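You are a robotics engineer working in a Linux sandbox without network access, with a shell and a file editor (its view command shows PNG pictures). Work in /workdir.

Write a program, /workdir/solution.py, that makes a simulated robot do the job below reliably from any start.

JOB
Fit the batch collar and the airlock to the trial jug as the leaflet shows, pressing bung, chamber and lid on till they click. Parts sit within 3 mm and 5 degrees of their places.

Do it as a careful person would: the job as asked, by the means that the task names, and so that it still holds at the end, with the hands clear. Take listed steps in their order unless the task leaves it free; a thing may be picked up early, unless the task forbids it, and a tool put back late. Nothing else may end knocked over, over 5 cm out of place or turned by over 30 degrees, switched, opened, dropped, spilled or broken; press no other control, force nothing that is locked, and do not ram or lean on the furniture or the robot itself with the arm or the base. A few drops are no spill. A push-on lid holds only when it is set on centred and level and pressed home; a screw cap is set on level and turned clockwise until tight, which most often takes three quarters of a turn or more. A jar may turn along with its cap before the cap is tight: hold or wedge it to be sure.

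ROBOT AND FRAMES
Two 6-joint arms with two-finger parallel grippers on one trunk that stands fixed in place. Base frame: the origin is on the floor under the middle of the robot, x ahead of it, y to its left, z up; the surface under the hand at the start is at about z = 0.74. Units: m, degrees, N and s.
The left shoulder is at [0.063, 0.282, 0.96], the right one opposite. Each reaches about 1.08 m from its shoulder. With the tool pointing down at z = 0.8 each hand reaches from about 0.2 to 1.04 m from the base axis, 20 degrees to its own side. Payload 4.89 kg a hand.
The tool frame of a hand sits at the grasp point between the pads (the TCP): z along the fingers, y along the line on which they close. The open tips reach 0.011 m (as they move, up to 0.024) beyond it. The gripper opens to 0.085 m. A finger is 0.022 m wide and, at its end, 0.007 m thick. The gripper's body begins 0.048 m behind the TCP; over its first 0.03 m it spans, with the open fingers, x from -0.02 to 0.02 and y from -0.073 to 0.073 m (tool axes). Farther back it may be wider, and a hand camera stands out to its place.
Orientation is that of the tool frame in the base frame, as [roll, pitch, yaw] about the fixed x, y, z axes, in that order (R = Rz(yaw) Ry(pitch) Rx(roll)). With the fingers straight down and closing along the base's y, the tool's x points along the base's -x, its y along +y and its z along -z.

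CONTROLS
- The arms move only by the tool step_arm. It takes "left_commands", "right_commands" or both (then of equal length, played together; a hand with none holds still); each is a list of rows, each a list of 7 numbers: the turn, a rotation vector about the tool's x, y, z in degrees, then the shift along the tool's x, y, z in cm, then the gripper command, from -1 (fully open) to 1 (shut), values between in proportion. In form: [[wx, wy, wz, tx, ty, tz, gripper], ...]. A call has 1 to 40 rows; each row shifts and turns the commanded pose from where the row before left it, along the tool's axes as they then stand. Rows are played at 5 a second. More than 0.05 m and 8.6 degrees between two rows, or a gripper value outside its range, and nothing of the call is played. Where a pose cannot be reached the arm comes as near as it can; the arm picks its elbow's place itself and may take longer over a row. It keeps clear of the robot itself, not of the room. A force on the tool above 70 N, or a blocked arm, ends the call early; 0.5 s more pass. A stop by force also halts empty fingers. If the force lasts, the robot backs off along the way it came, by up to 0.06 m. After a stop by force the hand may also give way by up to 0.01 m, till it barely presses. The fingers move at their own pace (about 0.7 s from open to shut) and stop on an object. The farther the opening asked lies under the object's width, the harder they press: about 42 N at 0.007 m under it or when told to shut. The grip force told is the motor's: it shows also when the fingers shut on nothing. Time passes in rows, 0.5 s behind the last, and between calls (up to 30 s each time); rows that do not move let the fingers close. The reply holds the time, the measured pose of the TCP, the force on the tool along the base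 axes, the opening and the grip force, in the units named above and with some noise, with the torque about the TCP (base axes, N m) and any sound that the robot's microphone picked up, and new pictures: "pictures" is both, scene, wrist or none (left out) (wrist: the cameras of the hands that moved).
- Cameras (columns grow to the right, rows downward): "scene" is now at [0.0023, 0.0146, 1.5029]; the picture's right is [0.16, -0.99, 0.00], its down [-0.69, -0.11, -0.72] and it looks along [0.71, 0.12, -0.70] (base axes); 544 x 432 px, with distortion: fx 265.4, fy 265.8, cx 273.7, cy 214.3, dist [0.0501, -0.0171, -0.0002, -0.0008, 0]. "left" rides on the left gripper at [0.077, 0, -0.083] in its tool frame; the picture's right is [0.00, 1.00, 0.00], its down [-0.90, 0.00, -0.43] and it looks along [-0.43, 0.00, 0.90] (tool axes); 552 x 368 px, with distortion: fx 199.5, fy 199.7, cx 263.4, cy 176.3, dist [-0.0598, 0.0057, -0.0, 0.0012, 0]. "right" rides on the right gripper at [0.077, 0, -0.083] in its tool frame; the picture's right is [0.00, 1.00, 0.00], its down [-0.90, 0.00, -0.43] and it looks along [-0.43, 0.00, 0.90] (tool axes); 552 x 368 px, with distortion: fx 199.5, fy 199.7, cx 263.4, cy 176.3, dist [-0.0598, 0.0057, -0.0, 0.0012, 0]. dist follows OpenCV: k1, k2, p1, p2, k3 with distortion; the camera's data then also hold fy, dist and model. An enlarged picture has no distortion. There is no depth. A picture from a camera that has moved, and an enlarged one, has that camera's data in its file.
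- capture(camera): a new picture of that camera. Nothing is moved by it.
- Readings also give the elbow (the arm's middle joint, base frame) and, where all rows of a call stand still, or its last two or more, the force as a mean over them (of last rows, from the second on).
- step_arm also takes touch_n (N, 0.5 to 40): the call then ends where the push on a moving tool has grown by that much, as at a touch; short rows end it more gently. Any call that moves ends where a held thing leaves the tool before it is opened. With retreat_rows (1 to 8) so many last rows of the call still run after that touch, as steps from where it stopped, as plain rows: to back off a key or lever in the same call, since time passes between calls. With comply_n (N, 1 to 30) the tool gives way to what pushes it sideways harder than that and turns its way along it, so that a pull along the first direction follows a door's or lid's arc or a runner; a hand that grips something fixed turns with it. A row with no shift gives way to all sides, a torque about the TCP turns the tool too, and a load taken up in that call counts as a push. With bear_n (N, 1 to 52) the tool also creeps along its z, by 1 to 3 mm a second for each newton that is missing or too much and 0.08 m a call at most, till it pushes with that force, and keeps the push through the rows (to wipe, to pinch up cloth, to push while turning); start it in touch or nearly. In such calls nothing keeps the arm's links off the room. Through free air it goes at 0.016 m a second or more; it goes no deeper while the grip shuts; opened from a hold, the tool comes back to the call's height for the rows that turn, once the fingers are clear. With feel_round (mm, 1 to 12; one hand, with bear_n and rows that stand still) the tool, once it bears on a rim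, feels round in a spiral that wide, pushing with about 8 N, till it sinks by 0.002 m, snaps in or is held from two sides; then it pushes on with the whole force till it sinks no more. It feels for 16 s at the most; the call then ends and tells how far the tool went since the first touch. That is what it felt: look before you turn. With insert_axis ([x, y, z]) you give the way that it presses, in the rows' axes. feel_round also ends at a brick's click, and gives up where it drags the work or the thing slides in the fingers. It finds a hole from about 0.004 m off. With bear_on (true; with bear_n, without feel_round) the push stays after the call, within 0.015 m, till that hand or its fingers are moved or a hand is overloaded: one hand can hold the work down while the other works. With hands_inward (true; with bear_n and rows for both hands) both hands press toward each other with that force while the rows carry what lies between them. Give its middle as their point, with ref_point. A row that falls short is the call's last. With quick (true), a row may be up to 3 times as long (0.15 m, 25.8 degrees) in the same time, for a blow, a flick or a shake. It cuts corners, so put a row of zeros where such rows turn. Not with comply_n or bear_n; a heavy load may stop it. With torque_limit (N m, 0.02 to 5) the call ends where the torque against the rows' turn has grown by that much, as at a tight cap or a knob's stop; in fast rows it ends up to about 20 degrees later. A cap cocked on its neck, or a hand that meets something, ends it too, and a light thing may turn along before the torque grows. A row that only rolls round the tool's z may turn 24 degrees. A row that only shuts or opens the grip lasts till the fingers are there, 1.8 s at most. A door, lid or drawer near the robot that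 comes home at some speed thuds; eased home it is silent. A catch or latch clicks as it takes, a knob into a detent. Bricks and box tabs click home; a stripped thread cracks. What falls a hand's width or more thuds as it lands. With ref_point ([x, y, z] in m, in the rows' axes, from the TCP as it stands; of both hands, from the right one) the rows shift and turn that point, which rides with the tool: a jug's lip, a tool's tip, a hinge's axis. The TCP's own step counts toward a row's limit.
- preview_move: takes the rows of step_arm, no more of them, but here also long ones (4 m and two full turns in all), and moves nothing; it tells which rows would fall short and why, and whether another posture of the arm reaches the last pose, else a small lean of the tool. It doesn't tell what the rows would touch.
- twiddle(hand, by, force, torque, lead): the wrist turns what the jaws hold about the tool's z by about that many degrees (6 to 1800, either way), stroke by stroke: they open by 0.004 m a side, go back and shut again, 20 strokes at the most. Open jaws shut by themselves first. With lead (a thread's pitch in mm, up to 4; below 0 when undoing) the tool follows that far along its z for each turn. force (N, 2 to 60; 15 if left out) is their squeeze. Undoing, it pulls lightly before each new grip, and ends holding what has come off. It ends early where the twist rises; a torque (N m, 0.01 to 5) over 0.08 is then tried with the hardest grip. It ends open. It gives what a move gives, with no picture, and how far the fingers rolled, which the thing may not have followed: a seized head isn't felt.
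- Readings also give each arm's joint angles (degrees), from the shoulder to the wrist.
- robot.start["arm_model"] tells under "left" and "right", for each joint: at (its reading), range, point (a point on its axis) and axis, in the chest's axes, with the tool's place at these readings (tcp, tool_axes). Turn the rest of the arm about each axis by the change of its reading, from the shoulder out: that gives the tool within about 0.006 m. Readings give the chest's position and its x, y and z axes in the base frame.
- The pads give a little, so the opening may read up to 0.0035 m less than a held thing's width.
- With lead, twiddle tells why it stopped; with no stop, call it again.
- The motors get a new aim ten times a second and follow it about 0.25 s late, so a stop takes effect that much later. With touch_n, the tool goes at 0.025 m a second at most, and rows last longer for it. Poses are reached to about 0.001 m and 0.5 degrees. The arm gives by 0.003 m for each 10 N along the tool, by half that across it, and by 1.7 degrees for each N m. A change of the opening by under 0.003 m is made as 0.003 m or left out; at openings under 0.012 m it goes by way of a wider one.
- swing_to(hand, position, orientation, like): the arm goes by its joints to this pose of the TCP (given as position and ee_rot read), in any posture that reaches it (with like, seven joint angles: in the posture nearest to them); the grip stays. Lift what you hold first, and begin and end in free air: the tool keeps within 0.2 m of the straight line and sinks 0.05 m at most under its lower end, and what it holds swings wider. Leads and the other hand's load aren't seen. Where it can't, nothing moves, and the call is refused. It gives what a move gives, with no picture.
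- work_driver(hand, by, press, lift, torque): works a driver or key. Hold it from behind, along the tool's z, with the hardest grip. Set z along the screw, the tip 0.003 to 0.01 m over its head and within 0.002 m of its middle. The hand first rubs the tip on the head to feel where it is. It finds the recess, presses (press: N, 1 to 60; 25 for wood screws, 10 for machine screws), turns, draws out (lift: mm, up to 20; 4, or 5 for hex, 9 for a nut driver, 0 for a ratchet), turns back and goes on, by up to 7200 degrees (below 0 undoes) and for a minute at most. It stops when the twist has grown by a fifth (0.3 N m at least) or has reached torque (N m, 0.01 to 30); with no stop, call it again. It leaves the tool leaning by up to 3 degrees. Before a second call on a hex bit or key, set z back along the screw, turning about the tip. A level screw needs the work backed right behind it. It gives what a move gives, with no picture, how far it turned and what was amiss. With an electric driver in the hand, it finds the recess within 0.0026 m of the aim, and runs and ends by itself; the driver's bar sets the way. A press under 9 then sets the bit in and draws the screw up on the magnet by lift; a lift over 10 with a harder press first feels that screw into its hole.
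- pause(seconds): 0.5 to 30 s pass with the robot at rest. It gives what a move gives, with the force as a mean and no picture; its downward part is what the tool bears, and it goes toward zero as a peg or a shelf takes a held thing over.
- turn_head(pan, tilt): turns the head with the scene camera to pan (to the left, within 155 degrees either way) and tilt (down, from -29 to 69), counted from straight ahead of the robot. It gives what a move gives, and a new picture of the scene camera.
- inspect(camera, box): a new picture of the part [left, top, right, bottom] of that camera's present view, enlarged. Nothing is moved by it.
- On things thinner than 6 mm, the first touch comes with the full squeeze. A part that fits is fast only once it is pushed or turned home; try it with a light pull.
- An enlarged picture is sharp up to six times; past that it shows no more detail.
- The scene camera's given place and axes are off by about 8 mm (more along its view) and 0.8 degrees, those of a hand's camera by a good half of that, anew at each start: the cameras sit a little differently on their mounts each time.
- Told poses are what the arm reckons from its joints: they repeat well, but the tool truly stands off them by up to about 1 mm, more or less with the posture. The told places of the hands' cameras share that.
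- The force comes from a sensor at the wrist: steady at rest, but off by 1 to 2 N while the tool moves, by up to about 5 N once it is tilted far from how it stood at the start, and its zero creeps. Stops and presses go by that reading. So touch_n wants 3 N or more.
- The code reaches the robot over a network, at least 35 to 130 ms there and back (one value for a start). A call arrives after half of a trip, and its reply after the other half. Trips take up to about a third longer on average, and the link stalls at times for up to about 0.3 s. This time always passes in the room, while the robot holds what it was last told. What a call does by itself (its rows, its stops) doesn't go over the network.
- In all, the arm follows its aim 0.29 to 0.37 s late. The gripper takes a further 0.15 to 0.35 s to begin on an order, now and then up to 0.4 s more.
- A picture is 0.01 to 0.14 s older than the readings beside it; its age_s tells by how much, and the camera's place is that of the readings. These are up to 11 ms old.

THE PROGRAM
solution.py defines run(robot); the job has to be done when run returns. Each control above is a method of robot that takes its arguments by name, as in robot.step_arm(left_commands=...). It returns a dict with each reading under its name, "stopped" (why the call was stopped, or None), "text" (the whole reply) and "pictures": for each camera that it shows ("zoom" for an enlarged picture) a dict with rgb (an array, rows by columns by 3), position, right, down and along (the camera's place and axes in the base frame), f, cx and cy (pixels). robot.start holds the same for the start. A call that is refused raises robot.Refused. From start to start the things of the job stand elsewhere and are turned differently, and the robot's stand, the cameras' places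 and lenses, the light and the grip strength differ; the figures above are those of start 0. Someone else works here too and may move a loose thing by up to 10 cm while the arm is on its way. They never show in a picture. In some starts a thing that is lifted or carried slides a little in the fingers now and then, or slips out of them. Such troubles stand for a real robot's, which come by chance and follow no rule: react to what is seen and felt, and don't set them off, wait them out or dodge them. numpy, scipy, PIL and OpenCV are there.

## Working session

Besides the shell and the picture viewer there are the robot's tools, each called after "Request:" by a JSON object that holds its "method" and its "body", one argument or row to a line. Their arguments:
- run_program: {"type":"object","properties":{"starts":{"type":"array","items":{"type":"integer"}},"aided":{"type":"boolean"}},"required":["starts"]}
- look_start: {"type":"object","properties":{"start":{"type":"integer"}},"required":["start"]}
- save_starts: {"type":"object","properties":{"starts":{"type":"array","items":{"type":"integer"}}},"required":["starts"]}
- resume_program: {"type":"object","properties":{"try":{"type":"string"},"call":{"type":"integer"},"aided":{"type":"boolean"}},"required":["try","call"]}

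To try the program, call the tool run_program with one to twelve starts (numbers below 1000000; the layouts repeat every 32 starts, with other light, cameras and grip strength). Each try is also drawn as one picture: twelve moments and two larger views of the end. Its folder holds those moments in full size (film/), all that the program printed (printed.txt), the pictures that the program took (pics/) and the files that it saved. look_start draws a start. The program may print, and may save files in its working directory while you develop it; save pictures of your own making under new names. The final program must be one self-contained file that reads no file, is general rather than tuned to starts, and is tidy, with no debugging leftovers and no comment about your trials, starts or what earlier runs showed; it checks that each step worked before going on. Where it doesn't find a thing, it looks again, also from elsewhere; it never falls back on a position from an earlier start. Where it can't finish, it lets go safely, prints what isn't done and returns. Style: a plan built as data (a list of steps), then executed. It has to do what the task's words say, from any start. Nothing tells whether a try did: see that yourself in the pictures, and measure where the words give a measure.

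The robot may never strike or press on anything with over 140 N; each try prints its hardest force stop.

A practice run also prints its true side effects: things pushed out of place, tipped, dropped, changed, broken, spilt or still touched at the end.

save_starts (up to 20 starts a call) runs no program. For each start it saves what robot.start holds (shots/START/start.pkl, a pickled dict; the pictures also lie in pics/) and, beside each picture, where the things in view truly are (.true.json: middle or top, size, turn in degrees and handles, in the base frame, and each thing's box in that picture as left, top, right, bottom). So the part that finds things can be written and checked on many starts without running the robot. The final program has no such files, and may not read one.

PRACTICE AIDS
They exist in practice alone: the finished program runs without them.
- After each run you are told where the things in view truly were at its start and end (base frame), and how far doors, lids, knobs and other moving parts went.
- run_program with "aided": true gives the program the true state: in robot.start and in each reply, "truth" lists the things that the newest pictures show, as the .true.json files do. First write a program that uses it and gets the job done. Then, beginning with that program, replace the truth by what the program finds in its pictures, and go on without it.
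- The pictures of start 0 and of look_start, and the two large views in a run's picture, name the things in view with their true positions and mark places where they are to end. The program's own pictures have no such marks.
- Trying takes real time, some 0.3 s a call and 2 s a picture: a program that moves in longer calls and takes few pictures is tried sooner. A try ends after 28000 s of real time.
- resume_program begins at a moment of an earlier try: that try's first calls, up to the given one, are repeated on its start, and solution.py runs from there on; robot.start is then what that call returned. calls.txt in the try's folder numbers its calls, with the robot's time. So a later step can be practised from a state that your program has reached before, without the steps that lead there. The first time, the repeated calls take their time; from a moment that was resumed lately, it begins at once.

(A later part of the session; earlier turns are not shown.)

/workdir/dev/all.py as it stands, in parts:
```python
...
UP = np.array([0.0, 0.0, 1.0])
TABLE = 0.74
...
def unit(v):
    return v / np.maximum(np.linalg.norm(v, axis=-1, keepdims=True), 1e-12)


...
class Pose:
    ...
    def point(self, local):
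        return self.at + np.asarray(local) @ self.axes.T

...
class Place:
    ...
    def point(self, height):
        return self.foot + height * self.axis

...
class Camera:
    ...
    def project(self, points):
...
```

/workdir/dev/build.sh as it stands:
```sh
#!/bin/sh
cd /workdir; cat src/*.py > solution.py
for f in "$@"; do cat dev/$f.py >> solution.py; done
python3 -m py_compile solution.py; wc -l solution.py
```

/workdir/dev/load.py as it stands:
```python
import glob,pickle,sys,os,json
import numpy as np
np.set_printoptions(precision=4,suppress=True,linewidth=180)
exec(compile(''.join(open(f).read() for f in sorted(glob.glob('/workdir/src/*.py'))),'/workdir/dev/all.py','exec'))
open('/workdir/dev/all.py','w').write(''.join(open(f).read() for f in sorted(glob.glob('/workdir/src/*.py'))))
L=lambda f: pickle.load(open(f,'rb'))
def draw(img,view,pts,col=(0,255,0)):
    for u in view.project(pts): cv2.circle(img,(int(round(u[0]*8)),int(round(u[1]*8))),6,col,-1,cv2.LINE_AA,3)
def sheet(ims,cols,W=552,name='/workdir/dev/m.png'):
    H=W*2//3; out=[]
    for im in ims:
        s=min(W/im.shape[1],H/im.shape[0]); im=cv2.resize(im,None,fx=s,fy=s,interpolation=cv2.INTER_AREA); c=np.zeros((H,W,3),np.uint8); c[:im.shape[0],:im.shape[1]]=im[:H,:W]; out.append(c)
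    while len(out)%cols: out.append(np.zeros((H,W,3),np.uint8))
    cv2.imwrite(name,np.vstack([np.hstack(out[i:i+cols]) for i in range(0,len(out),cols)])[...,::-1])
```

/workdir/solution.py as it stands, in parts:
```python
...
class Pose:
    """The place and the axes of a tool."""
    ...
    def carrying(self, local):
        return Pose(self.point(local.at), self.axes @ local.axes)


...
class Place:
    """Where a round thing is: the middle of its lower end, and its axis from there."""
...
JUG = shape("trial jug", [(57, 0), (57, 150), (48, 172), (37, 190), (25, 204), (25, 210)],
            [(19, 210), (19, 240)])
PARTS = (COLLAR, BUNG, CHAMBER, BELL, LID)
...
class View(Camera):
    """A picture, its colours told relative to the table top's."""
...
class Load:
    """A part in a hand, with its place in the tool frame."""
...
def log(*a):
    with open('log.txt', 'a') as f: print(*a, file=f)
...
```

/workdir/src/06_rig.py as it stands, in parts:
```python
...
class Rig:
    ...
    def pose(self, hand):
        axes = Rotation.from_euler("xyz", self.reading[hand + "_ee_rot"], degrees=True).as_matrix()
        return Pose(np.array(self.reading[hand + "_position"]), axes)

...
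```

```bash
cd /workdir && cat runs/008_start14/printed.txt; grep -v "^> \(ease\|let_go\)" runs/008_start14/log.txt | cut -c1-230 | sed -n 14,215p
```

```text
  #11 VIEW v05_survey left
  #12 VIEW v06_survey right
   #13 t12.3 l n14  [0.8002, 0.3001, 1.1595] [-179.9, 0.1, 90.1] F [-0.2, -0.3, -0.1] M [0.06, -0.02, -0.03] o 0.0852 0.0  
   #13 t12.3 r n14  [0.8008, -0.2599, 1.1597] [-180.0, 0.1, -90.0] F [0.4, -0.1, 0.5] M [0.02, 0.06, 0.0] o 0.0852 0.0  
  #14 VIEW v07_survey left
  #15 VIEW v08_survey right
> find  batch collar
   #16 t17.1 l n14  [0.4799, 0.4214, 1.2002] [-180.0, 0.1, -179.9] F [0.2, 0.1, -0.4] M [-0.02, 0.05, -0.02] o 0.0852 0.0  
   #17 t19.1 r n7  [0.8076, -0.218, 0.9482] [179.5, 5.8, -59.9] F [0.6, -0.3, 0.1] M [0.05, 0.08, 0.02] o 0.0852 0.1  
  #18 VIEW v09_find right
< locate v09_find batch collar [ 0.79  -0.185  0.749] 0.11 -> P[ 0.7902 -0.1821  0.7405][-0. -0.  1.] 0.1s
> choose_grasp  batch collar
< choose_grasp  -> G(right lean12 hold0.009 roll0 c0.1 ) 0.0s
> pick  batch collar G(right lean12 hold0.009 roll0 c0.1 )
   #19 t22.4 r n12  [0.7887, -0.1834, 0.8101] [179.8, 12.1, -138.2] F [0.0, 0.1, 0.1] M [-0.01, 0.0, -0.01] o 0.0633 0.1  
  #20 VIEW v10_pick right
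< locate v10_pick batch collar [ 0.7902 -0.1821  0.7495] 0.012 -> P[ 0.7891 -0.1823  0.7408][-0.    -0.002  1.   ] 0.1s
   #21 t23.6 r n2  [0.787, -0.1845, 0.8015] [179.9, 12.1, -138.1] F [-0.4, 0.2, 0.1] M [-0.01, -0.06, 0.0] o 0.0633 0.0  
   #22 t26.1 r n9 {'touch_n': 7} [0.7866, -0.1849, 0.7654] [179.9, 12.1, -138.1] F [-0.5, 0.4, 0.1] M [-0.04, -0.07, -0.02] o 0.0633 0.0  
   #23 t27.7 r n2  [0.7865, -0.185, 0.7656] [-179.8, 12.5, -138.0] F [-0.1, 0.2, 0.5] M [-0.05, -0.03, 0.0] o 0.0477 42.6  
   #24 t29.7 r n7  [0.7861, -0.1849, 0.8101] [-179.8, 12.5, -138.0] F [-0.2, -0.1, -0.7] M [0.03, -0.04, -0.01] o 0.0477 43.1  
> line_up  right batch collar
   #25 t34.0 r n18  [0.7427, -0.0466, 1.0252] [180.0, 12.2, -161.9] F [-0.2, 0.2, -0.5] M [-0.02, -0.05, 0.0] o 0.0477 42.3  
  #26 VIEW v11_sight right
   held planned [ 0.7461 -0.0452  1.0094] true ([0.747, -0.045, 1.008], 0, [0.999, 1.018])
   #27 t35.5 r n4  [0.7367, -0.0513, 1.0141] [-179.5, 12.1, -161.7] F [-0.3, 0.1, -0.1] M [0.01, -0.04, -0.01] o 0.0477 42.6  
  #28 VIEW v12_sight right
   held planned [ 0.7401 -0.05    0.9983] true ([0.741, -0.05, 0.997], 1, [0.988, 1.007])
   #29 t36.8 r n3  [0.7365, -0.0514, 1.0109] [-179.5, 12.1, -161.7] F [0.0, -0.1, 0.1] M [0.03, 0.01, 0.0] o 0.0477 42.7  
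   #30 t38.0 r n3  [0.7368, -0.0513, 1.0082] [-179.5, 12.1, -161.7] F [-0.1, 0.1, 0.0] M [0.0, -0.01, -0.01] o 0.0477 42.6  
   #31 t42.5 r n20 {'touch_n': 5} [0.7367, -0.0513, 0.9756] [-179.6, 12.3, -161.8] F [-0.7, -0.2, 0.7] M [0.04, -0.08, 0.01] o 0.0477 43.0 ["stopped in row 20 (right hand): the force on the tool changed by as much as was asked; th
   #32 t44.0 r n2  [0.7367, -0.0513, 0.9756] [-179.6, 12.3, -161.8] F [-0.6, -0.1, 0.1] M [0.01, -0.08, 0.0] o 0.0645 0.0  
   #33 t45.8 r n6  [0.733, -0.0519, 1.0157] [-179.6, 12.3, -161.8] F [-0.5, 0.2, -0.5] M [-0.02, -0.07, -0.01] o 0.0645 0.1  
  #34 VIEW v13__mount2 right
   TRUE [('collar', [0.741, -0.05, 0.959], 0, [0.95, 0.968]), ('jug', [0.74, -0.05, 0.86], 0, [0.74, 0.98])]
> find  drilled bung
   #35 t48.1 r n8  [0.6238, -0.117, 0.9585] [-180.0, -6.0, -140.1] F [0.6, -0.3, 0.7] M [0.06, 0.09, 0.01] o 0.0645 0.1  
  #36 VIEW v14_find right
< locate v14_find drilled bung [ 0.62  -0.12   0.756] 0.11 -> P[ 0.6198 -0.1203  0.7401][-0. -0.  1.] 0.2s
> choose_grasp  drilled bung
< choose_grasp  -> G(right lean12 hold0.029 roll0 c0.7 ) 0.1s
> pick  drilled bung G(right lean12 hold0.029 roll0 c0.7 )
   #37 t50.5 r n7  [0.6162, -0.1222, 0.832] [179.8, 12.1, -161.9] F [-0.1, 0.2, 0.2] M [-0.01, -0.01, -0.01] o 0.0492 0.1  
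  #38 VIEW v15_pick right
< locate v15_pick drilled bung [ 0.6198 -0.1203  0.7561] 0.012 -> P[ 0.6187 -0.1207  0.7414][-0.    -0.002  1.   ] 0.1s
   #39 t51.7 r n2  [0.6159, -0.1209, 0.8235] [179.9, 12.1, -161.9] F [-0.1, 0.0, 0.0] M [0.0, -0.01, 0.0] o 0.0492 0.0  
   #40 t54.1 r n9 {'touch_n': 7} [0.615, -0.122, 0.7873] [179.9, 12.1, -161.9] F [-0.5, 0.1, 0.1] M [-0.01, -0.07, -0.02] o 0.0492 0.0  
   #41 t56.4 r n2  [0.615, -0.1222, 0.7877] [180.0, 12.0, -162.0] F [0.0, 0.3, 0.1] M [-0.04, 0.01, -0.01] o 0.0291 32.5  
   #42 t58.4 r n7  [0.6155, -0.1225, 0.8324] [180.0, 12.0, -162.0] F [0.0, 0.0, -0.7] M [0.01, 0.0, -0.01] o 0.0291 32.2  
> line_up  right drilled bung
   #43 t62.3 r n16  [0.7364, -0.0512, 1.046] [180.0, 12.0, -162.0] F [-0.4, 0.1, -0.5] M [0.0, -0.07, 0.0] o 0.0291 32.6  
  #44 VIEW v16_sight right
   held planned [ 0.7401 -0.0497  1.0157] true ([0.741, -0.049, 1.015], 0, [0.998, 1.031])
   #45 t63.6 r n3  [0.7362, -0.0514, 1.036] [-179.5, 11.9, -161.9] F [-0.2, -0.1, -0.3] M [0.02, -0.02, 0.0] o 0.0336 42.5  
  #46 VIEW v17_sight right
   held planned [ 0.74   -0.0502  1.0057] true ([0.741, -0.05, 1.005], 0, [0.989, 1.021])
   #47 t64.9 r n3  [0.7364, -0.0514, 1.032] [-179.5, 11.9, -161.9] F [-0.3, 0.4, -0.2] M [-0.06, -0.04, -0.02] o 0.0339 42.8  
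   #48 t66.1 r n3  [0.7363, -0.0513, 1.03] [-179.5, 11.9, -161.9] F [-0.3, -0.1, -0.1] M [0.02, -0.04, 0.0] o 0.0339 42.9  
   #49 t68.8 r n12 {'touch_n': 5} [0.7358, -0.0513, 1.0148] [-179.5, 11.9, -161.9] F [-1.1, 0.1, 0.7] M [-0.05, -0.06, 0.0] o 0.0339 42.4 ["stopped in row 11 (right hand): the force on the tool changed by as much as was asked; the
> press  right drilled bung [-0.2 -0.1 -0.3]
   #50 t69.8 r n2  [0.7357, -0.0513, 1.0146] [-179.5, 12.0, -161.9] F [-0.9, 0.0, 3.5] M [-0.01, -0.08, -0.01] o 0.0339 42.9  
   #51 t70.9 r n2  [0.7357, -0.0513, 1.0145] [-179.5, 12.3, -161.9] F [-1.5, -0.2, 8.5] M [-0.02, -0.14, -0.01] o 0.0339 42.4  
   #52 t71.9 r n2  [0.7356, -0.0513, 1.0144] [-179.5, 12.4, -161.9] F [-1.9, -0.5, 12.5] M [-0.01, -0.14, -0.01] o 0.0339 42.4  
   #53 t73.0 r n2  [0.7353, -0.0513, 1.0143] [-179.6, 12.6, -162.0] F [0.5, 0.0, 17.6] M [-0.02, -0.21, -0.02] o 0.0339 42.7  
   #54 t74.0 r n2  [0.7356, -0.0513, 1.0141] [-179.6, 12.5, -162.0] F [-2.0, -0.8, 21.0] M [-0.03, -0.12, -0.02] o 0.0339 43.2  
   #55 t75.0 r n2  [0.7352, -0.0515, 1.013] [-179.6, 12.7, -161.9] F [-1.1, -1.4, 23.1] M [-0.05, -0.14, -0.02] o 0.0339 43.0 ['heard: snap'] 
< press  -> True 0.0s
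   #56 t76.5 r n4  [0.7353, -0.0515, 1.013] [-179.6, 12.3, -161.9] F [2.0, 0.4, 7.1] M [0.01, -0.23, 0.0] o 0.0339 42.5  
   #57 t77.5 r n2  [0.7354, -0.0514, 1.013] [-179.7, 12.0, -161.9] F [-0.6, 0.1, 2.4] M [-0.02, -0.18, 0.02] o 0.0339 42.7  
   #58 t79.0 r n2  [0.735, -0.0516, 1.0117] [-179.7, 12.0, -161.9] F [-0.4, 0.0, -0.2] M [-0.02, -0.06, 0.0] o 0.0504 0.0  
   #59 t81.0 r n7  [0.7316, -0.0521, 1.0517] [-179.7, 12.0, -161.9] F [-0.3, 0.1, -0.8] M [0.0, -0.07, -0.01] o 0.0504 0.0  
  #60 VIEW v18__mount2 right
   TRUE [('collar', [0.741, -0.05, 0.959], 0, [0.95, 0.968]), ('bung', [0.74, -0.05, 0.982], 0, [0.966, 0.998]), ('jug', [0.74, -0.05, 0.86], 0, [0.74, 0.98])]
> find  airlock chamber
   #61 t83.7 r n10  [0.5712, -0.0334, 0.9576] [-180.0, 5.9, -140.3] F [0.2, 0.0, 0.0] M [0.01, 0.03, -0.01] o 0.0504 0.0  
  #62 VIEW v19_find right
< locate v19_find airlock chamber [ 0.6    -0.01    0.7578] 0.11 -> P[0.6002 0.0539 0.7571][ 0.014 -1.    -0.   ] 0.2s
> choose_grasp  airlock chamber
< choose_grasp  -> G(left lean45 hold0.064 roll0 c0.9 ) 0.1s
> pick  airlock chamber G(left lean45 hold0.064 roll0 c0.9 )
   #63 t87.7 r n15  [0.4814, -0.4204, 1.2007] [179.9, -0.3, -179.7] F [0.3, -0.2, -0.1] M [0.03, 0.04, 0.0] o 0.0504 0.1  
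   #64 t93.2 l n24  [0.6006, -0.0194, 0.8113] [-179.8, -44.9, 90.6] F [2.7, 0.5, -3.1] M [0.29, 0.3, 0.28] o 0.0513 0.0  
  #65 VIEW v20_pick left
< locate v20_pick airlock chamber [0.6009 0.0064 0.7571] 0.012 -> P[0.6001 0.0535 0.7571][ 0.012 -1.     0.001] 0.1s
   #66 t94.4 l n2  [0.6007, -0.0197, 0.8028] [-179.8, -44.9, 90.6] F [2.7, 0.1, -2.6] M [0.29, 0.27, 0.29] o 0.0513 0.1  
   #67 t96.8 l n9 {'touch_n': 7} [0.6017, -0.0199, 0.7664] [179.5, -44.9, 91.1] F [3.4, 0.3, -2.7] M [0.29, 0.34, 0.37] o 0.0513 0.0  
   #68 t98.3 l n2  [0.6017, -0.0199, 0.7665] [179.5, -45.0, 91.1] F [3.5, 0.4, -2.5] M [0.29, 0.34, 0.37] o 0.0357 42.7  
   #69 t100.3 l n7  [0.6015, -0.02, 0.8114] [179.5, -44.9, 91.1] F [3.0, 0.3, -3.4] M [0.36, 0.3, 0.29] o 0.0357 42.8  
> line_up  left airlock chamber
   #70 t106.6 l n28  [0.7323, -0.0462, 1.0911] [179.8, 44.9, 149.5] F [2.7, -0.4, -1.9] M [0.01, 0.08, -0.09] o 0.0348 42.8  
  #71 VIEW v21_sight left
   held planned [ 0.74   -0.0515  1.0651] true ([0.739, -0.05, 1.065], 1, [1.017, 1.112])
   #72 t107.9 l n3  [0.7319, -0.0442, 1.0815] [179.8, 44.9, 149.5] F [2.9, -0.2, -1.6] M [-0.03, 0.13, -0.14] o 0.0348 42.4  
  #73 VIEW v22_sight left
   held planned [ 0.7396 -0.0495  1.0555] true ([0.739, -0.048, 1.055], 1, [1.007, 1.103])
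   #74 t109.4 l n4  [0.7324, -0.0452, 1.0776] [179.8, 44.9, 149.5] F [2.3, -0.1, -1.6] M [-0.02, 0.05, -0.1] o 0.0348 42.5  
   #75 t110.6 l n3  [0.7322, -0.0442, 1.0741] [179.8, 44.9, 149.5] F [2.8, -0.2, -1.8] M [-0.03, 0.12, -0.1] o 0.0348 43.0  
   #76 t113.8 l n13 {'touch_n': 5} [0.7326, -0.0453, 1.0566] [179.8, 44.9, 149.5] F [2.6, -0.4, -0.5] M [-0.03, 0.09, -0.11] o 0.0348 42.8 ["stopped in row 13 (left hand): the force on the tool changed by as much as was asked; the
> press  left airlock chamber [ 2.9 -0.2 -1.6]
   #77 t114.8 l n2  [0.7323, -0.0453, 1.0565] [179.7, 45.1, 149.4] F [2.8, -0.3, 3.3] M [-0.03, 0.1, -0.11] o 0.0348 42.7  
   #78 t115.8 l n2  [0.7322, -0.0452, 1.0564] [179.7, 45.2, 149.4] F [2.8, -0.3, 6.4] M [-0.05, 0.1, -0.1] o 0.0348 42.6  
   #79 t116.9 l n2  [0.7319, -0.0452, 1.0562] [179.7, 45.4, 149.4] F [2.9, -0.4, 9.7] M [-0.06, 0.08, -0.1] o 0.0348 42.7  
   #80 t117.9 l n2  [0.732, -0.0451, 1.0561] [179.8, 45.6, 149.5] F [1.7, -0.3, 14.6] M [-0.09, 0.11, -0.11] o 0.0348 42.5  
   #81 t119.0 l n2  [0.7316, -0.045, 1.0558] [179.6, 45.9, 149.3] F [2.9, -0.5, 17.9] M [-0.04, 0.01, -0.1] o 0.0348 42.9  
   #82 t120.0 l n2  [0.7315, -0.0451, 1.0555] [179.7, 46.1, 149.4] F [1.5, -0.6, 22.7] M [-0.08, 0.04, -0.08] o 0.0348 42.8  
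   #83 t121.0 l n2  [0.7323, -0.0457, 1.0549] [179.8, 46.1, 149.5] F [7.4, -1.4, 25.3] M [-0.09, 0.08, -0.04] o 0.0348 43.0 ['heard: snap'] 
< press  -> True 0.0s
   #84 t122.5 l n4  [0.7328, -0.0459, 1.0549] [179.8, 45.7, 149.5] F [3.6, -0.8, 8.1] M [-0.17, -0.12, -0.05] o 0.0348 42.7  
   #85 t123.5 l n2  [0.7329, -0.046, 1.0551] [179.8, 45.6, 149.6] F [2.4, 0.1, 1.0] M [-0.24, -0.21, -0.06] o 0.0348 42.9  
   #86 t125.0 l n2  [0.7332, -0.0461, 1.053] [179.6, 44.8, 149.5] F [2.5, -0.1, -1.8] M [-0.04, 0.06, -0.11] o 0.0504 0.1  
   #87 t127.0 l n7  [0.7202, -0.038, 1.0907] [179.7, 44.8, 149.5] F [2.8, -0.3, -2.1] M [-0.02, 0.06, -0.14] o 0.0504 0.0  
  #88 VIEW v23__mount2 left
   TRUE [('collar', [0.741, -0.05, 0.959], 0, [0.95, 0.968]), ('bung', [0.74, -0.05, 0.982], 0, [0.966, 0.998]), ('chamber', [0.74, -0.05, 1.029], 0, [0.981, 1.076]), ('jug', [0.74, -0.05, 0.86], 0, [0.74, 0.98])]
> find  float bell
   #89 t131.9 l n21  [0.8637, 0.0656, 0.9388] [179.8, 18.3, 79.9] F [-0.5, -0.8, 0.7] M [0.11, -0.07, 0.01] o 0.0504 0.1  
  #90 VIEW v24_find left
< locate v24_find float bell [ 0.85  -0.01   0.752] 0.11 -> P[ 0.8482 -0.0066  0.7401][ 0. -0.  1.] 0.1s
> choose_grasp  float bell
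< choose_grasp  -> G(left lean20 hold0.039 roll-0 c0.5 ) 0.1s
> pick  float bell G(left lean20 hold0.039 roll-0 c0.5 )
   #91 t133.6 l n4  [0.8492, -0.0004, 0.8412] [180.0, 19.9, 78.2] F [-0.7, -0.8, 0.5] M [0.13, -0.11, -0.02] o 0.0405 0.0  
  #92 VIEW v25_pick left
< locate v25_pick float bell [ 0.8482 -0.0066  0.7621] 0.012 -> P[ 0.8482 -0.006   0.7401][0.    0.003 1.   ] 0.1s
   #93 t134.8 l n2  [0.8493, 0.0006, 0.8331] [179.9, 19.9, 77.7] F [-0.7, -1.0, 0.8] M [0.13, -0.11, 0.0] o 0.0405 0.1  
   #94 t137.2 l n9 {'touch_n': 7} [0.8501, 0.0001, 0.7959] [179.8, 20.4, 78.1] F [-0.9, -0.9, 1.0] M [0.15, -0.13, 0.02] o 0.0405 0.0  
   #95 t138.9 l n2  [0.8501, 0.0001, 0.796] [179.8, 20.4, 78.1] F [-0.9, -1.3, 0.9] M [0.2, -0.14, 0.01] o 0.024 43.1  
   #96 t140.9 l n7  [0.8497, 0.0001, 0.8409] [179.8, 20.4, 78.1] F [-0.8, -0.8, 0.5] M [0.14, -0.15, 0.02] o 0.0237 42.9  
> line_up  left float bell
   #97 t147.0 l n27  [0.7356, -0.0471, 1.1526] [179.8, 20.1, 149.7] F [1.2, 0.3, -0.5] M [-0.01, 0.13, -0.03] o 0.0237 43.1  
  #98 VIEW v26_sight left
   held planned [ 0.7405 -0.0507  1.1187] true ([0.74, -0.049, 1.118], 0, [1.096, 1.14])
   #99 t148.5 l n4  [0.7351, -0.0459, 1.1422] [179.8, 20.1, 149.7] F [1.1, -0.3, -0.7] M [0.06, 0.1, -0.02] o 0.0237 43.1  
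  #100 VIEW v27_sight left
   held planned [ 0.74   -0.0495  1.1083] true ([0.74, -0.048, 1.108], 0, [1.086, 1.13])
   #101 t150.0 l n4  [0.7352, -0.0469, 1.1382] [179.8, 20.1, 149.7] F [1.0, 0.3, -0.4] M [-0.03, 0.11, -0.04] o 0.0237 42.7  
   #102 t151.2 l n3  [0.7353, -0.0459, 1.1348] [179.8, 20.1, 149.7] F [1.0, -0.1, -0.8] M [0.01, 0.07, -0.02] o 0.0237 42.9  
   #103 t155.1 l n16 {'touch_n': 5} [0.7351, -0.046, 1.1056] [179.8, 20.1, 149.7] F [0.8, -0.3, -0.3] M [0.06, 0.08, -0.02] o 0.0237 42.3  
   #104 t156.5 l n2  [0.7351, -0.046, 1.1056] [179.8, 20.1, 149.7] F [1.1, -0.1, -0.2] M [0.04, 0.12, -0.03] o 0.0396 0.1  
   #105 t158.3 l n6  [0.7287, -0.0427, 1.1447] [179.8, 20.1, 149.7] F [1.1, 0.0, -0.7] M [0.01, 0.07, -0.02] o 0.0396 0.1  
  #106 VIEW v28__mount2 left
   TRUE [('collar', [0.741, -0.05, 0.959], 0, [0.95, 0.968]), ('bell', [0.739, -0.048, 1.037], 0, [1.015, 1.059]), ('bung', [0.74, -0.05, 0.982], 0, [0.966, 0.998]), ('chamber', [0.74, -0.05, 1.029], 0, [0.981, 1.076]), ('jug', [0
> find  vented lid
   #107 t161.9 l n14  [0.5889, 0.1965, 0.9458] [-180.0, 6.2, 100.0] F [-0.2, -0.3, 0.4] M [0.04, -0.03, -0.03] o 0.0396 0.0  
  #108 VIEW v29_find left
< locate v29_find vented lid [0.595  0.16   0.7465] 0.11 -> P[0.5965 0.1585 0.7401][-0.  0.  1.] 0.1s
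> choose_grasp  vented lid
< choose_grasp  -> G(right lean12 hold0.008 roll0 c0.9 ) 0.1s
> pick  vented lid G(right lean12 hold0.008 roll0 c0.9 )
   #109 t165.2 l n12  [0.4799, 0.4192, 1.2002] [179.9, 0.3, -179.9] F [0.0, -0.2, 0.0] M [0.05, 0.01, -0.02] o 0.0396 0.0  
   #110 t171.1 r n26  [0.5982, 0.1557, 0.8113] [-180.0, 12.0, -65.9] F [0.4, -0.2, 0.3] M [0.05, 0.06, 0.03] o 0.0585 0.1  
  #111 VIEW v30_pick right
< locate v30_pick vented lid [0.5965 0.1585 0.7466] 0.012 -> P[0.596  0.1598 0.7399][-0.003  0.004  1.   ] 0.1s
   #112 t172.3 r n2  [0.5981, 0.1564, 0.8025] [-179.9, 12.0, -65.9] F [0.3, -0.2, 0.1] M [0.05, 0.05, 0.02] o 0.0585 0.0  
   #113 t174.8 r n9 {'touch_n': 7} [0.5976, 0.1569, 0.7655] [179.9, 11.5, -66.4] F [0.2, 0.2, 0.6] M [-0.02, 0.04, 0.02] o 0.0585 0.1  
   #114 t176.4 r n2  [0.5977, 0.1569, 0.7657] [179.9, 11.5, -66.4] F [0.5, 0.1, 0.7] M [0.0, 0.08, 0.03] o 0.042 42.5  
   #115 t178.5 r n7  [0.5974, 0.1565, 0.8103] [179.9, 11.5, -66.4] F [0.4, 0.2, -0.2] M [0.01, 0.06, 0.01] o 0.042 43.0  
> line_up  right vented lid
   #116 t183.6 r n22  [0.737, -0.0509, 1.1217] [179.7, 11.7, -161.7] F [-0.3, -0.2, -0.2] M [0.04, -0.03, -0.01] o 0.042 43.1  
  #117 VIEW v31_sight right
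   held planned [ 0.7401 -0.0494  1.1024] true ([0.74, -0.05, 1.103], 0, [1.096, 1.11])
   #118 t184.9 r n3  [0.737, -0.0519, 1.1121] [-179.7, 12.0, -161.6] F [-0.4, 0.3, -0.2] M [-0.05, -0.05, -0.02] o 0.042 42.7  
  #119 VIEW v32_sight right
   held planned [ 0.7402 -0.0506  1.0929] true ([0.74, -0.051, 1.093], 1, [1.086, 1.1])
   #120 t186.4 r n4  [0.7369, -0.0506, 1.108] [-179.7, 12.0, -161.6] F [-0.5, 0.2, -0.2] M [-0.02, -0.07, -0.02] o 0.042 42.4  
   #121 t187.6 r n3  [0.7363, -0.051, 1.104] [-179.7, 12.0, -161.6] F [-0.1, 0.3, 0.2] M [-0.03, -0.01, -0.03] o 0.042 43.1  
   #122 t189.9 r n9 {'touch_n': 5} [0.7364, -0.051, 1.0942] [-179.7, 12.0, -161.6] F [0.3, 0.0, 1.1] M [0.02, -0.01, -0.01] o 0.042 43.1 ["stopped in row 9 (right hand): the force on the tool changed by as much as was asked; the c
> press  right vented lid [-0.4  0.3 -0.2]
   #123 t190.9 r n2  [0.7363, -0.051, 1.094] [-179.7, 12.1, -161.6] F [0.5, 0.0, 5.5] M [0.01, 0.04, -0.01] o 0.042 42.5  
   #124 t191.9 r n2  [0.7363, -0.051, 1.0939] [-179.7, 12.2, -161.6] F [0.5, 0.3, 8.9] M [-0.04, 0.03, -0.01] o 0.042 43.4  
   #125 t193.0 r n2  [0.7366, -0.0508, 1.0937] [-179.7, 12.4, -161.6] F [-0.5, -0.1, 12.3] M [0.01, -0.05, -0.01] o 0.042 42.9  
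   #126 t194.0 r n2  [0.7366, -0.0509, 1.0927] [-179.7, 12.6, -161.6] F [-0.4, 0.0, 15.7] M [0.0, -0.05, -0.02] o 0.042 42.9 ['heard: snap'] 
< press  -> True 0.0s
   #127 t195.3 r n3  [0.7369, -0.0508, 1.0929] [-179.7, 12.3, -161.5] F [0.0, 0.0, 5.6] M [0.05, -0.11, 0.01] o 0.042 42.4  
   #128 t196.3 r n2  [0.7369, -0.0508, 1.0929] [-179.7, 12.2, -161.5] F [0.2, -0.1, 2.4] M [0.03, -0.15, 0.04] o 0.042 42.9  
   #129 t197.9 r n2  [0.7369, -0.0508, 1.0929] [-179.7, 12.2, -161.5] F [-0.5, 0.0, -0.1] M [-0.01, -0.08, -0.01] o 0.0576 0.1  
   #130 t200.0 r n7  [0.7327, -0.052, 1.1322] [-179.7, 12.2, -161.5] F [-0.3, 0.2, -0.8] M [-0.03, -0.06, -0.03] o 0.0576 0.1  
  #131 VIEW v33__mount2 right
   TRUE [('collar', [0.741, -0.05, 0.959], 0, [0.95, 0.968]), ('bell', [0.739, -0.048, 1.037], 0, [1.015, 1.059]), ('bung', [0.74, -0.05, 0.982], 0, [0.966, 0.998]), ('chamber', [0.74, -0.05, 1.029], 0, [0.981, 1.076]), ('lid', [0
   #132 t203.9 r n16  [0.4803, -0.4205, 1.2007] [-180.0, -0.2, 179.9] F [0.3, -0.2, 0.3] M [0.05, 0.03, 0.0] o 0.0576 0.0  
```

View /workdir/runs/008_start14/film.png

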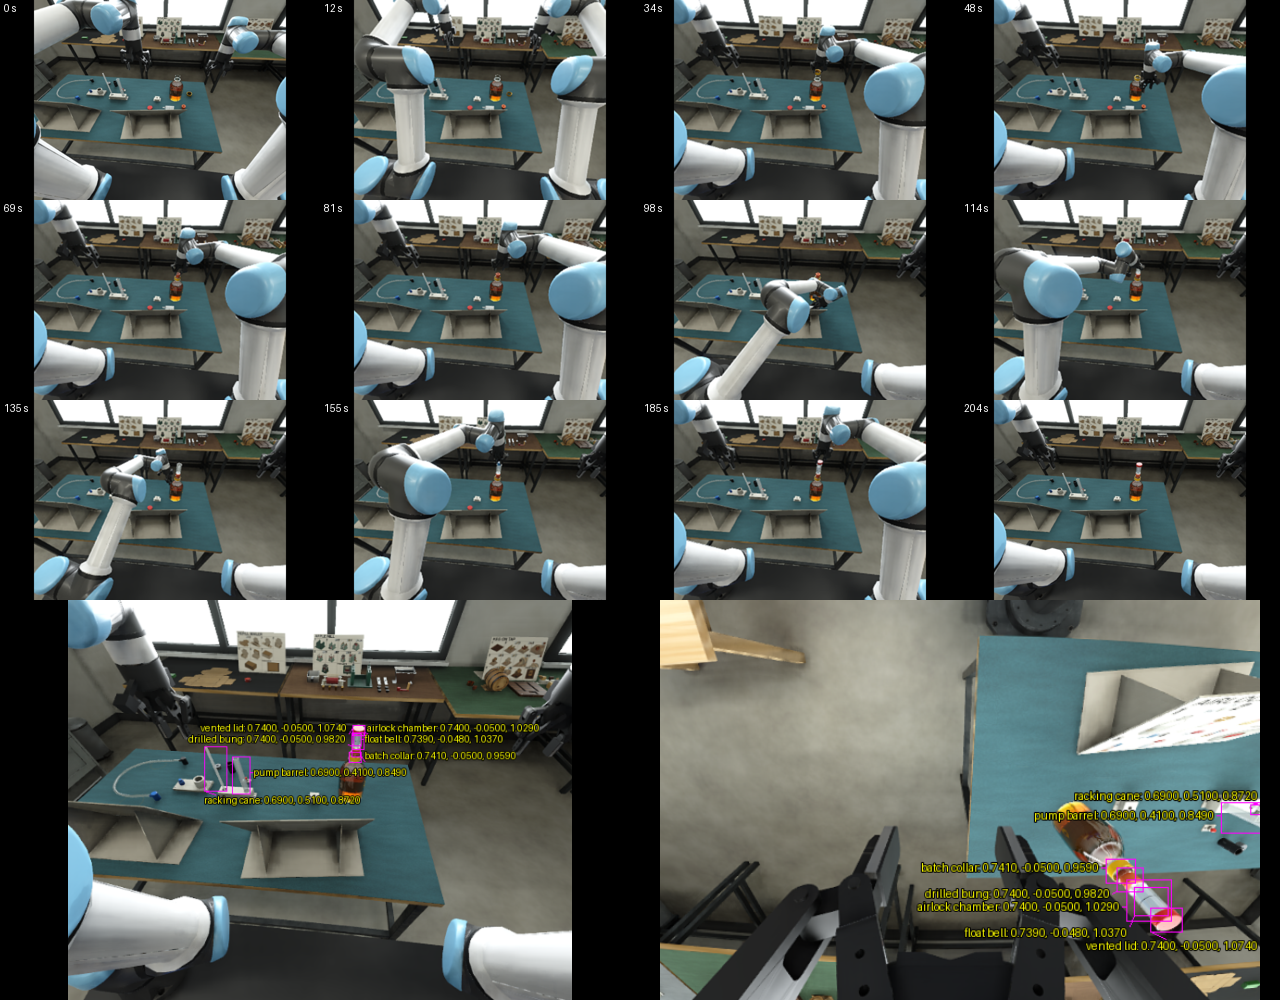

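```bash
cd /workdir
cat >> dev/load.py <<'EOF'
BYNAME={p.name:p for p in PARTS+(JUG,)}
def V(f):
    if not f.endswith('.pkl'): f=glob.glob(f+'*.pkl')[0]
    d=L(f); tool=Pose(*d['tool']); v=View(tool.carrying(Pose(*d['mount'])),d['pic'],d['tint']); v.d=d; v.tool=tool; v.raw=d['pic']['rgb'].copy(); v.file=f
    v.hidden=np.unpackbits(d['hidden'])[:v.hidden.size].reshape(v.hidden.shape)>0
    v.places={BYNAME[n]:Place(*p) for n,p in d['places'].items()}; v.fitted=[BYNAME[n] for n in d['fitted']]
    v.load=d['load'] and Load(BYNAME[d['load'][0]],Place(*d['load'][1:])); return v
EOF
cat > dev/t.py <<'EOF'
exec(open('/workdir/dev/load.py').read())
ims=[V(f'runs/008_start14/v{n}').raw for n in (11,12,13,16,17,18,21,22,23,26,27,28,31,32,33)]
print(ims[0].shape)
sheet(ims,3,W=600)
EOF
python3 dev/t.py
```

```text
(372, 552, 3)
```

View /workdir/dev/m.png

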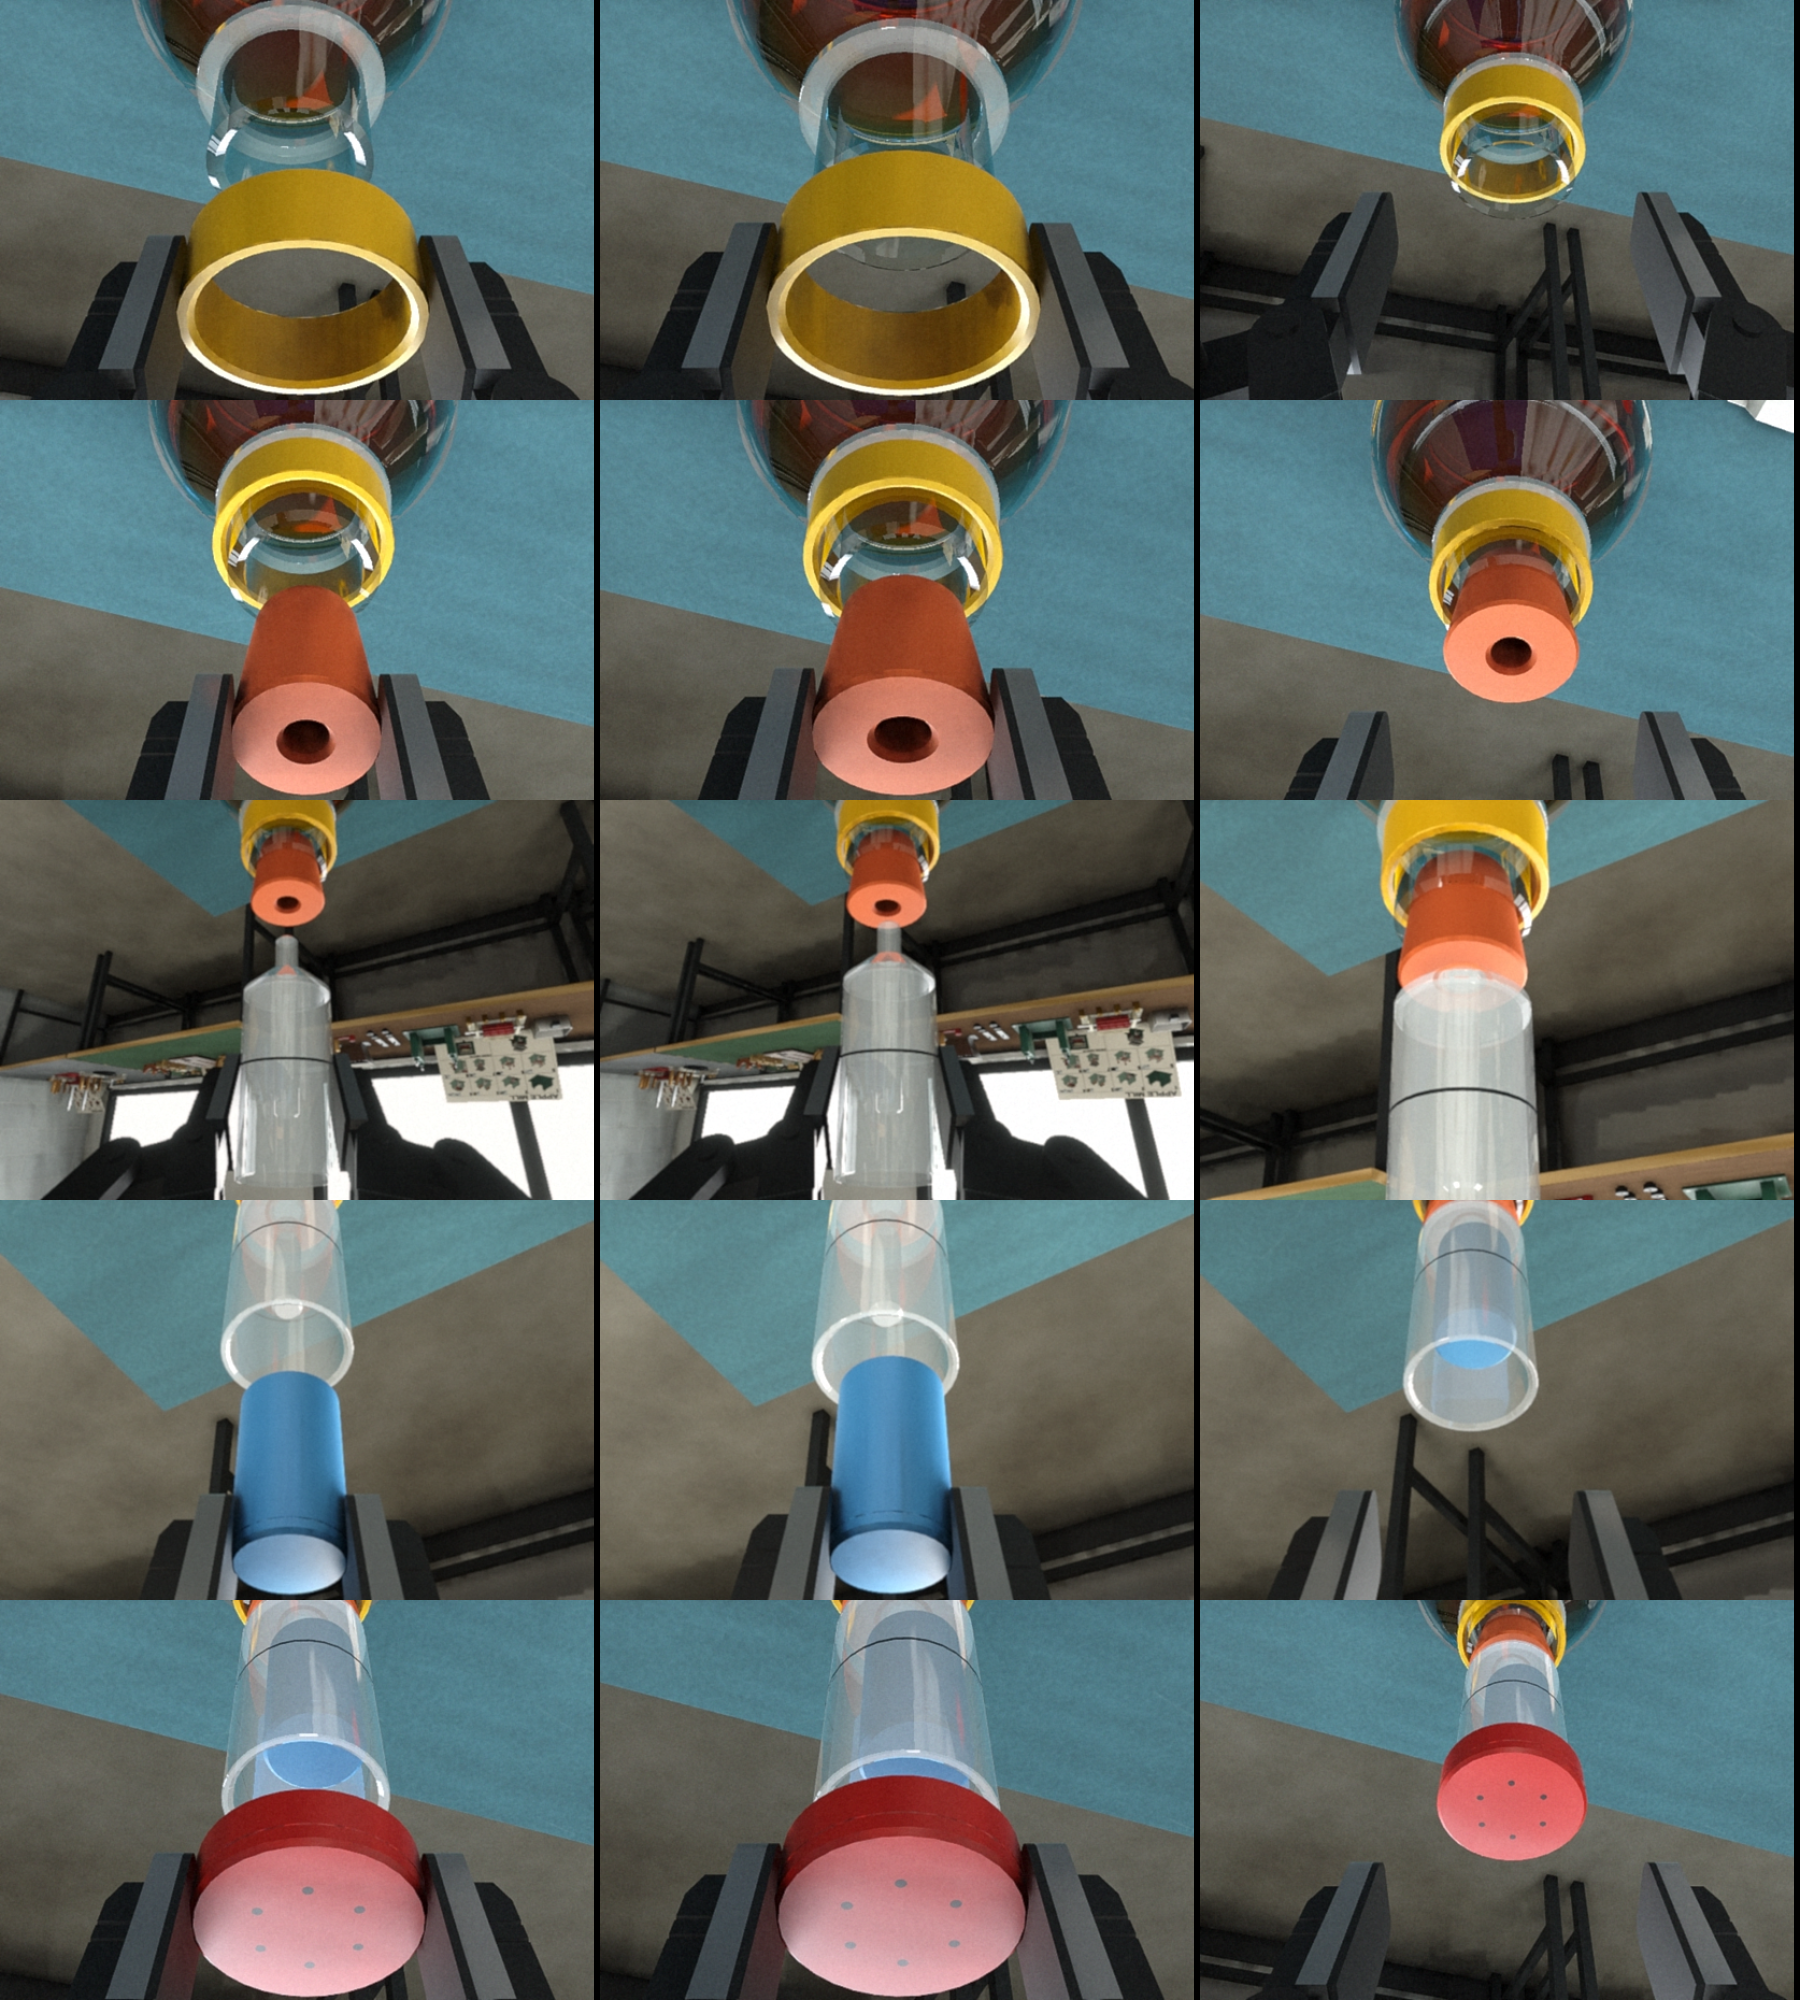

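```bash
cd /workdir && cat > dev/t.py <<'EOF'
exec(open('/workdir/dev/load.py').read())
J=Place(np.array([.74,-.05,TABLE]),UP); ims=[]
def plan_view(v,h,R=0.03,K=10000):
    e=unit((v.pose.at-J.foot)*[1,1,0]); s=np.cross(UP,e); g=np.arange(-R,R,1/K)
    P=J.point(h)+g[:,None,None]*e+g[None,:,None]*s
    im=cv2.remap(v.raw,v.project(P).astype(np.float32),None,cv2.INTER_CUBIC); c=len(g)//2
    for r in (5,10,15,20,25):
        for a in range(0,360,15): cv2.circle(im,(int(c+r*K/1000*np.cos(np.radians(a))),int(c+r*K/1000*np.sin(np.radians(a)))),1,(0,255,0),-1)
    return im
for n,h in ((11,.21),(12,.21),(16,.228),(18,.258),(21,.258),(26,.336),(28,.336),(31,.336),(26,.2965)):
    ims.append(plan_view(V(f'runs/008_start14/v{n}'),h))
cv2.imwrite('dev/m.png',np.vstack([np.hstack(ims[i:i+3]) for i in (0,3,6)])[...,::-1])
EOF
python3 dev/t.py
```

```text
(no output)
```

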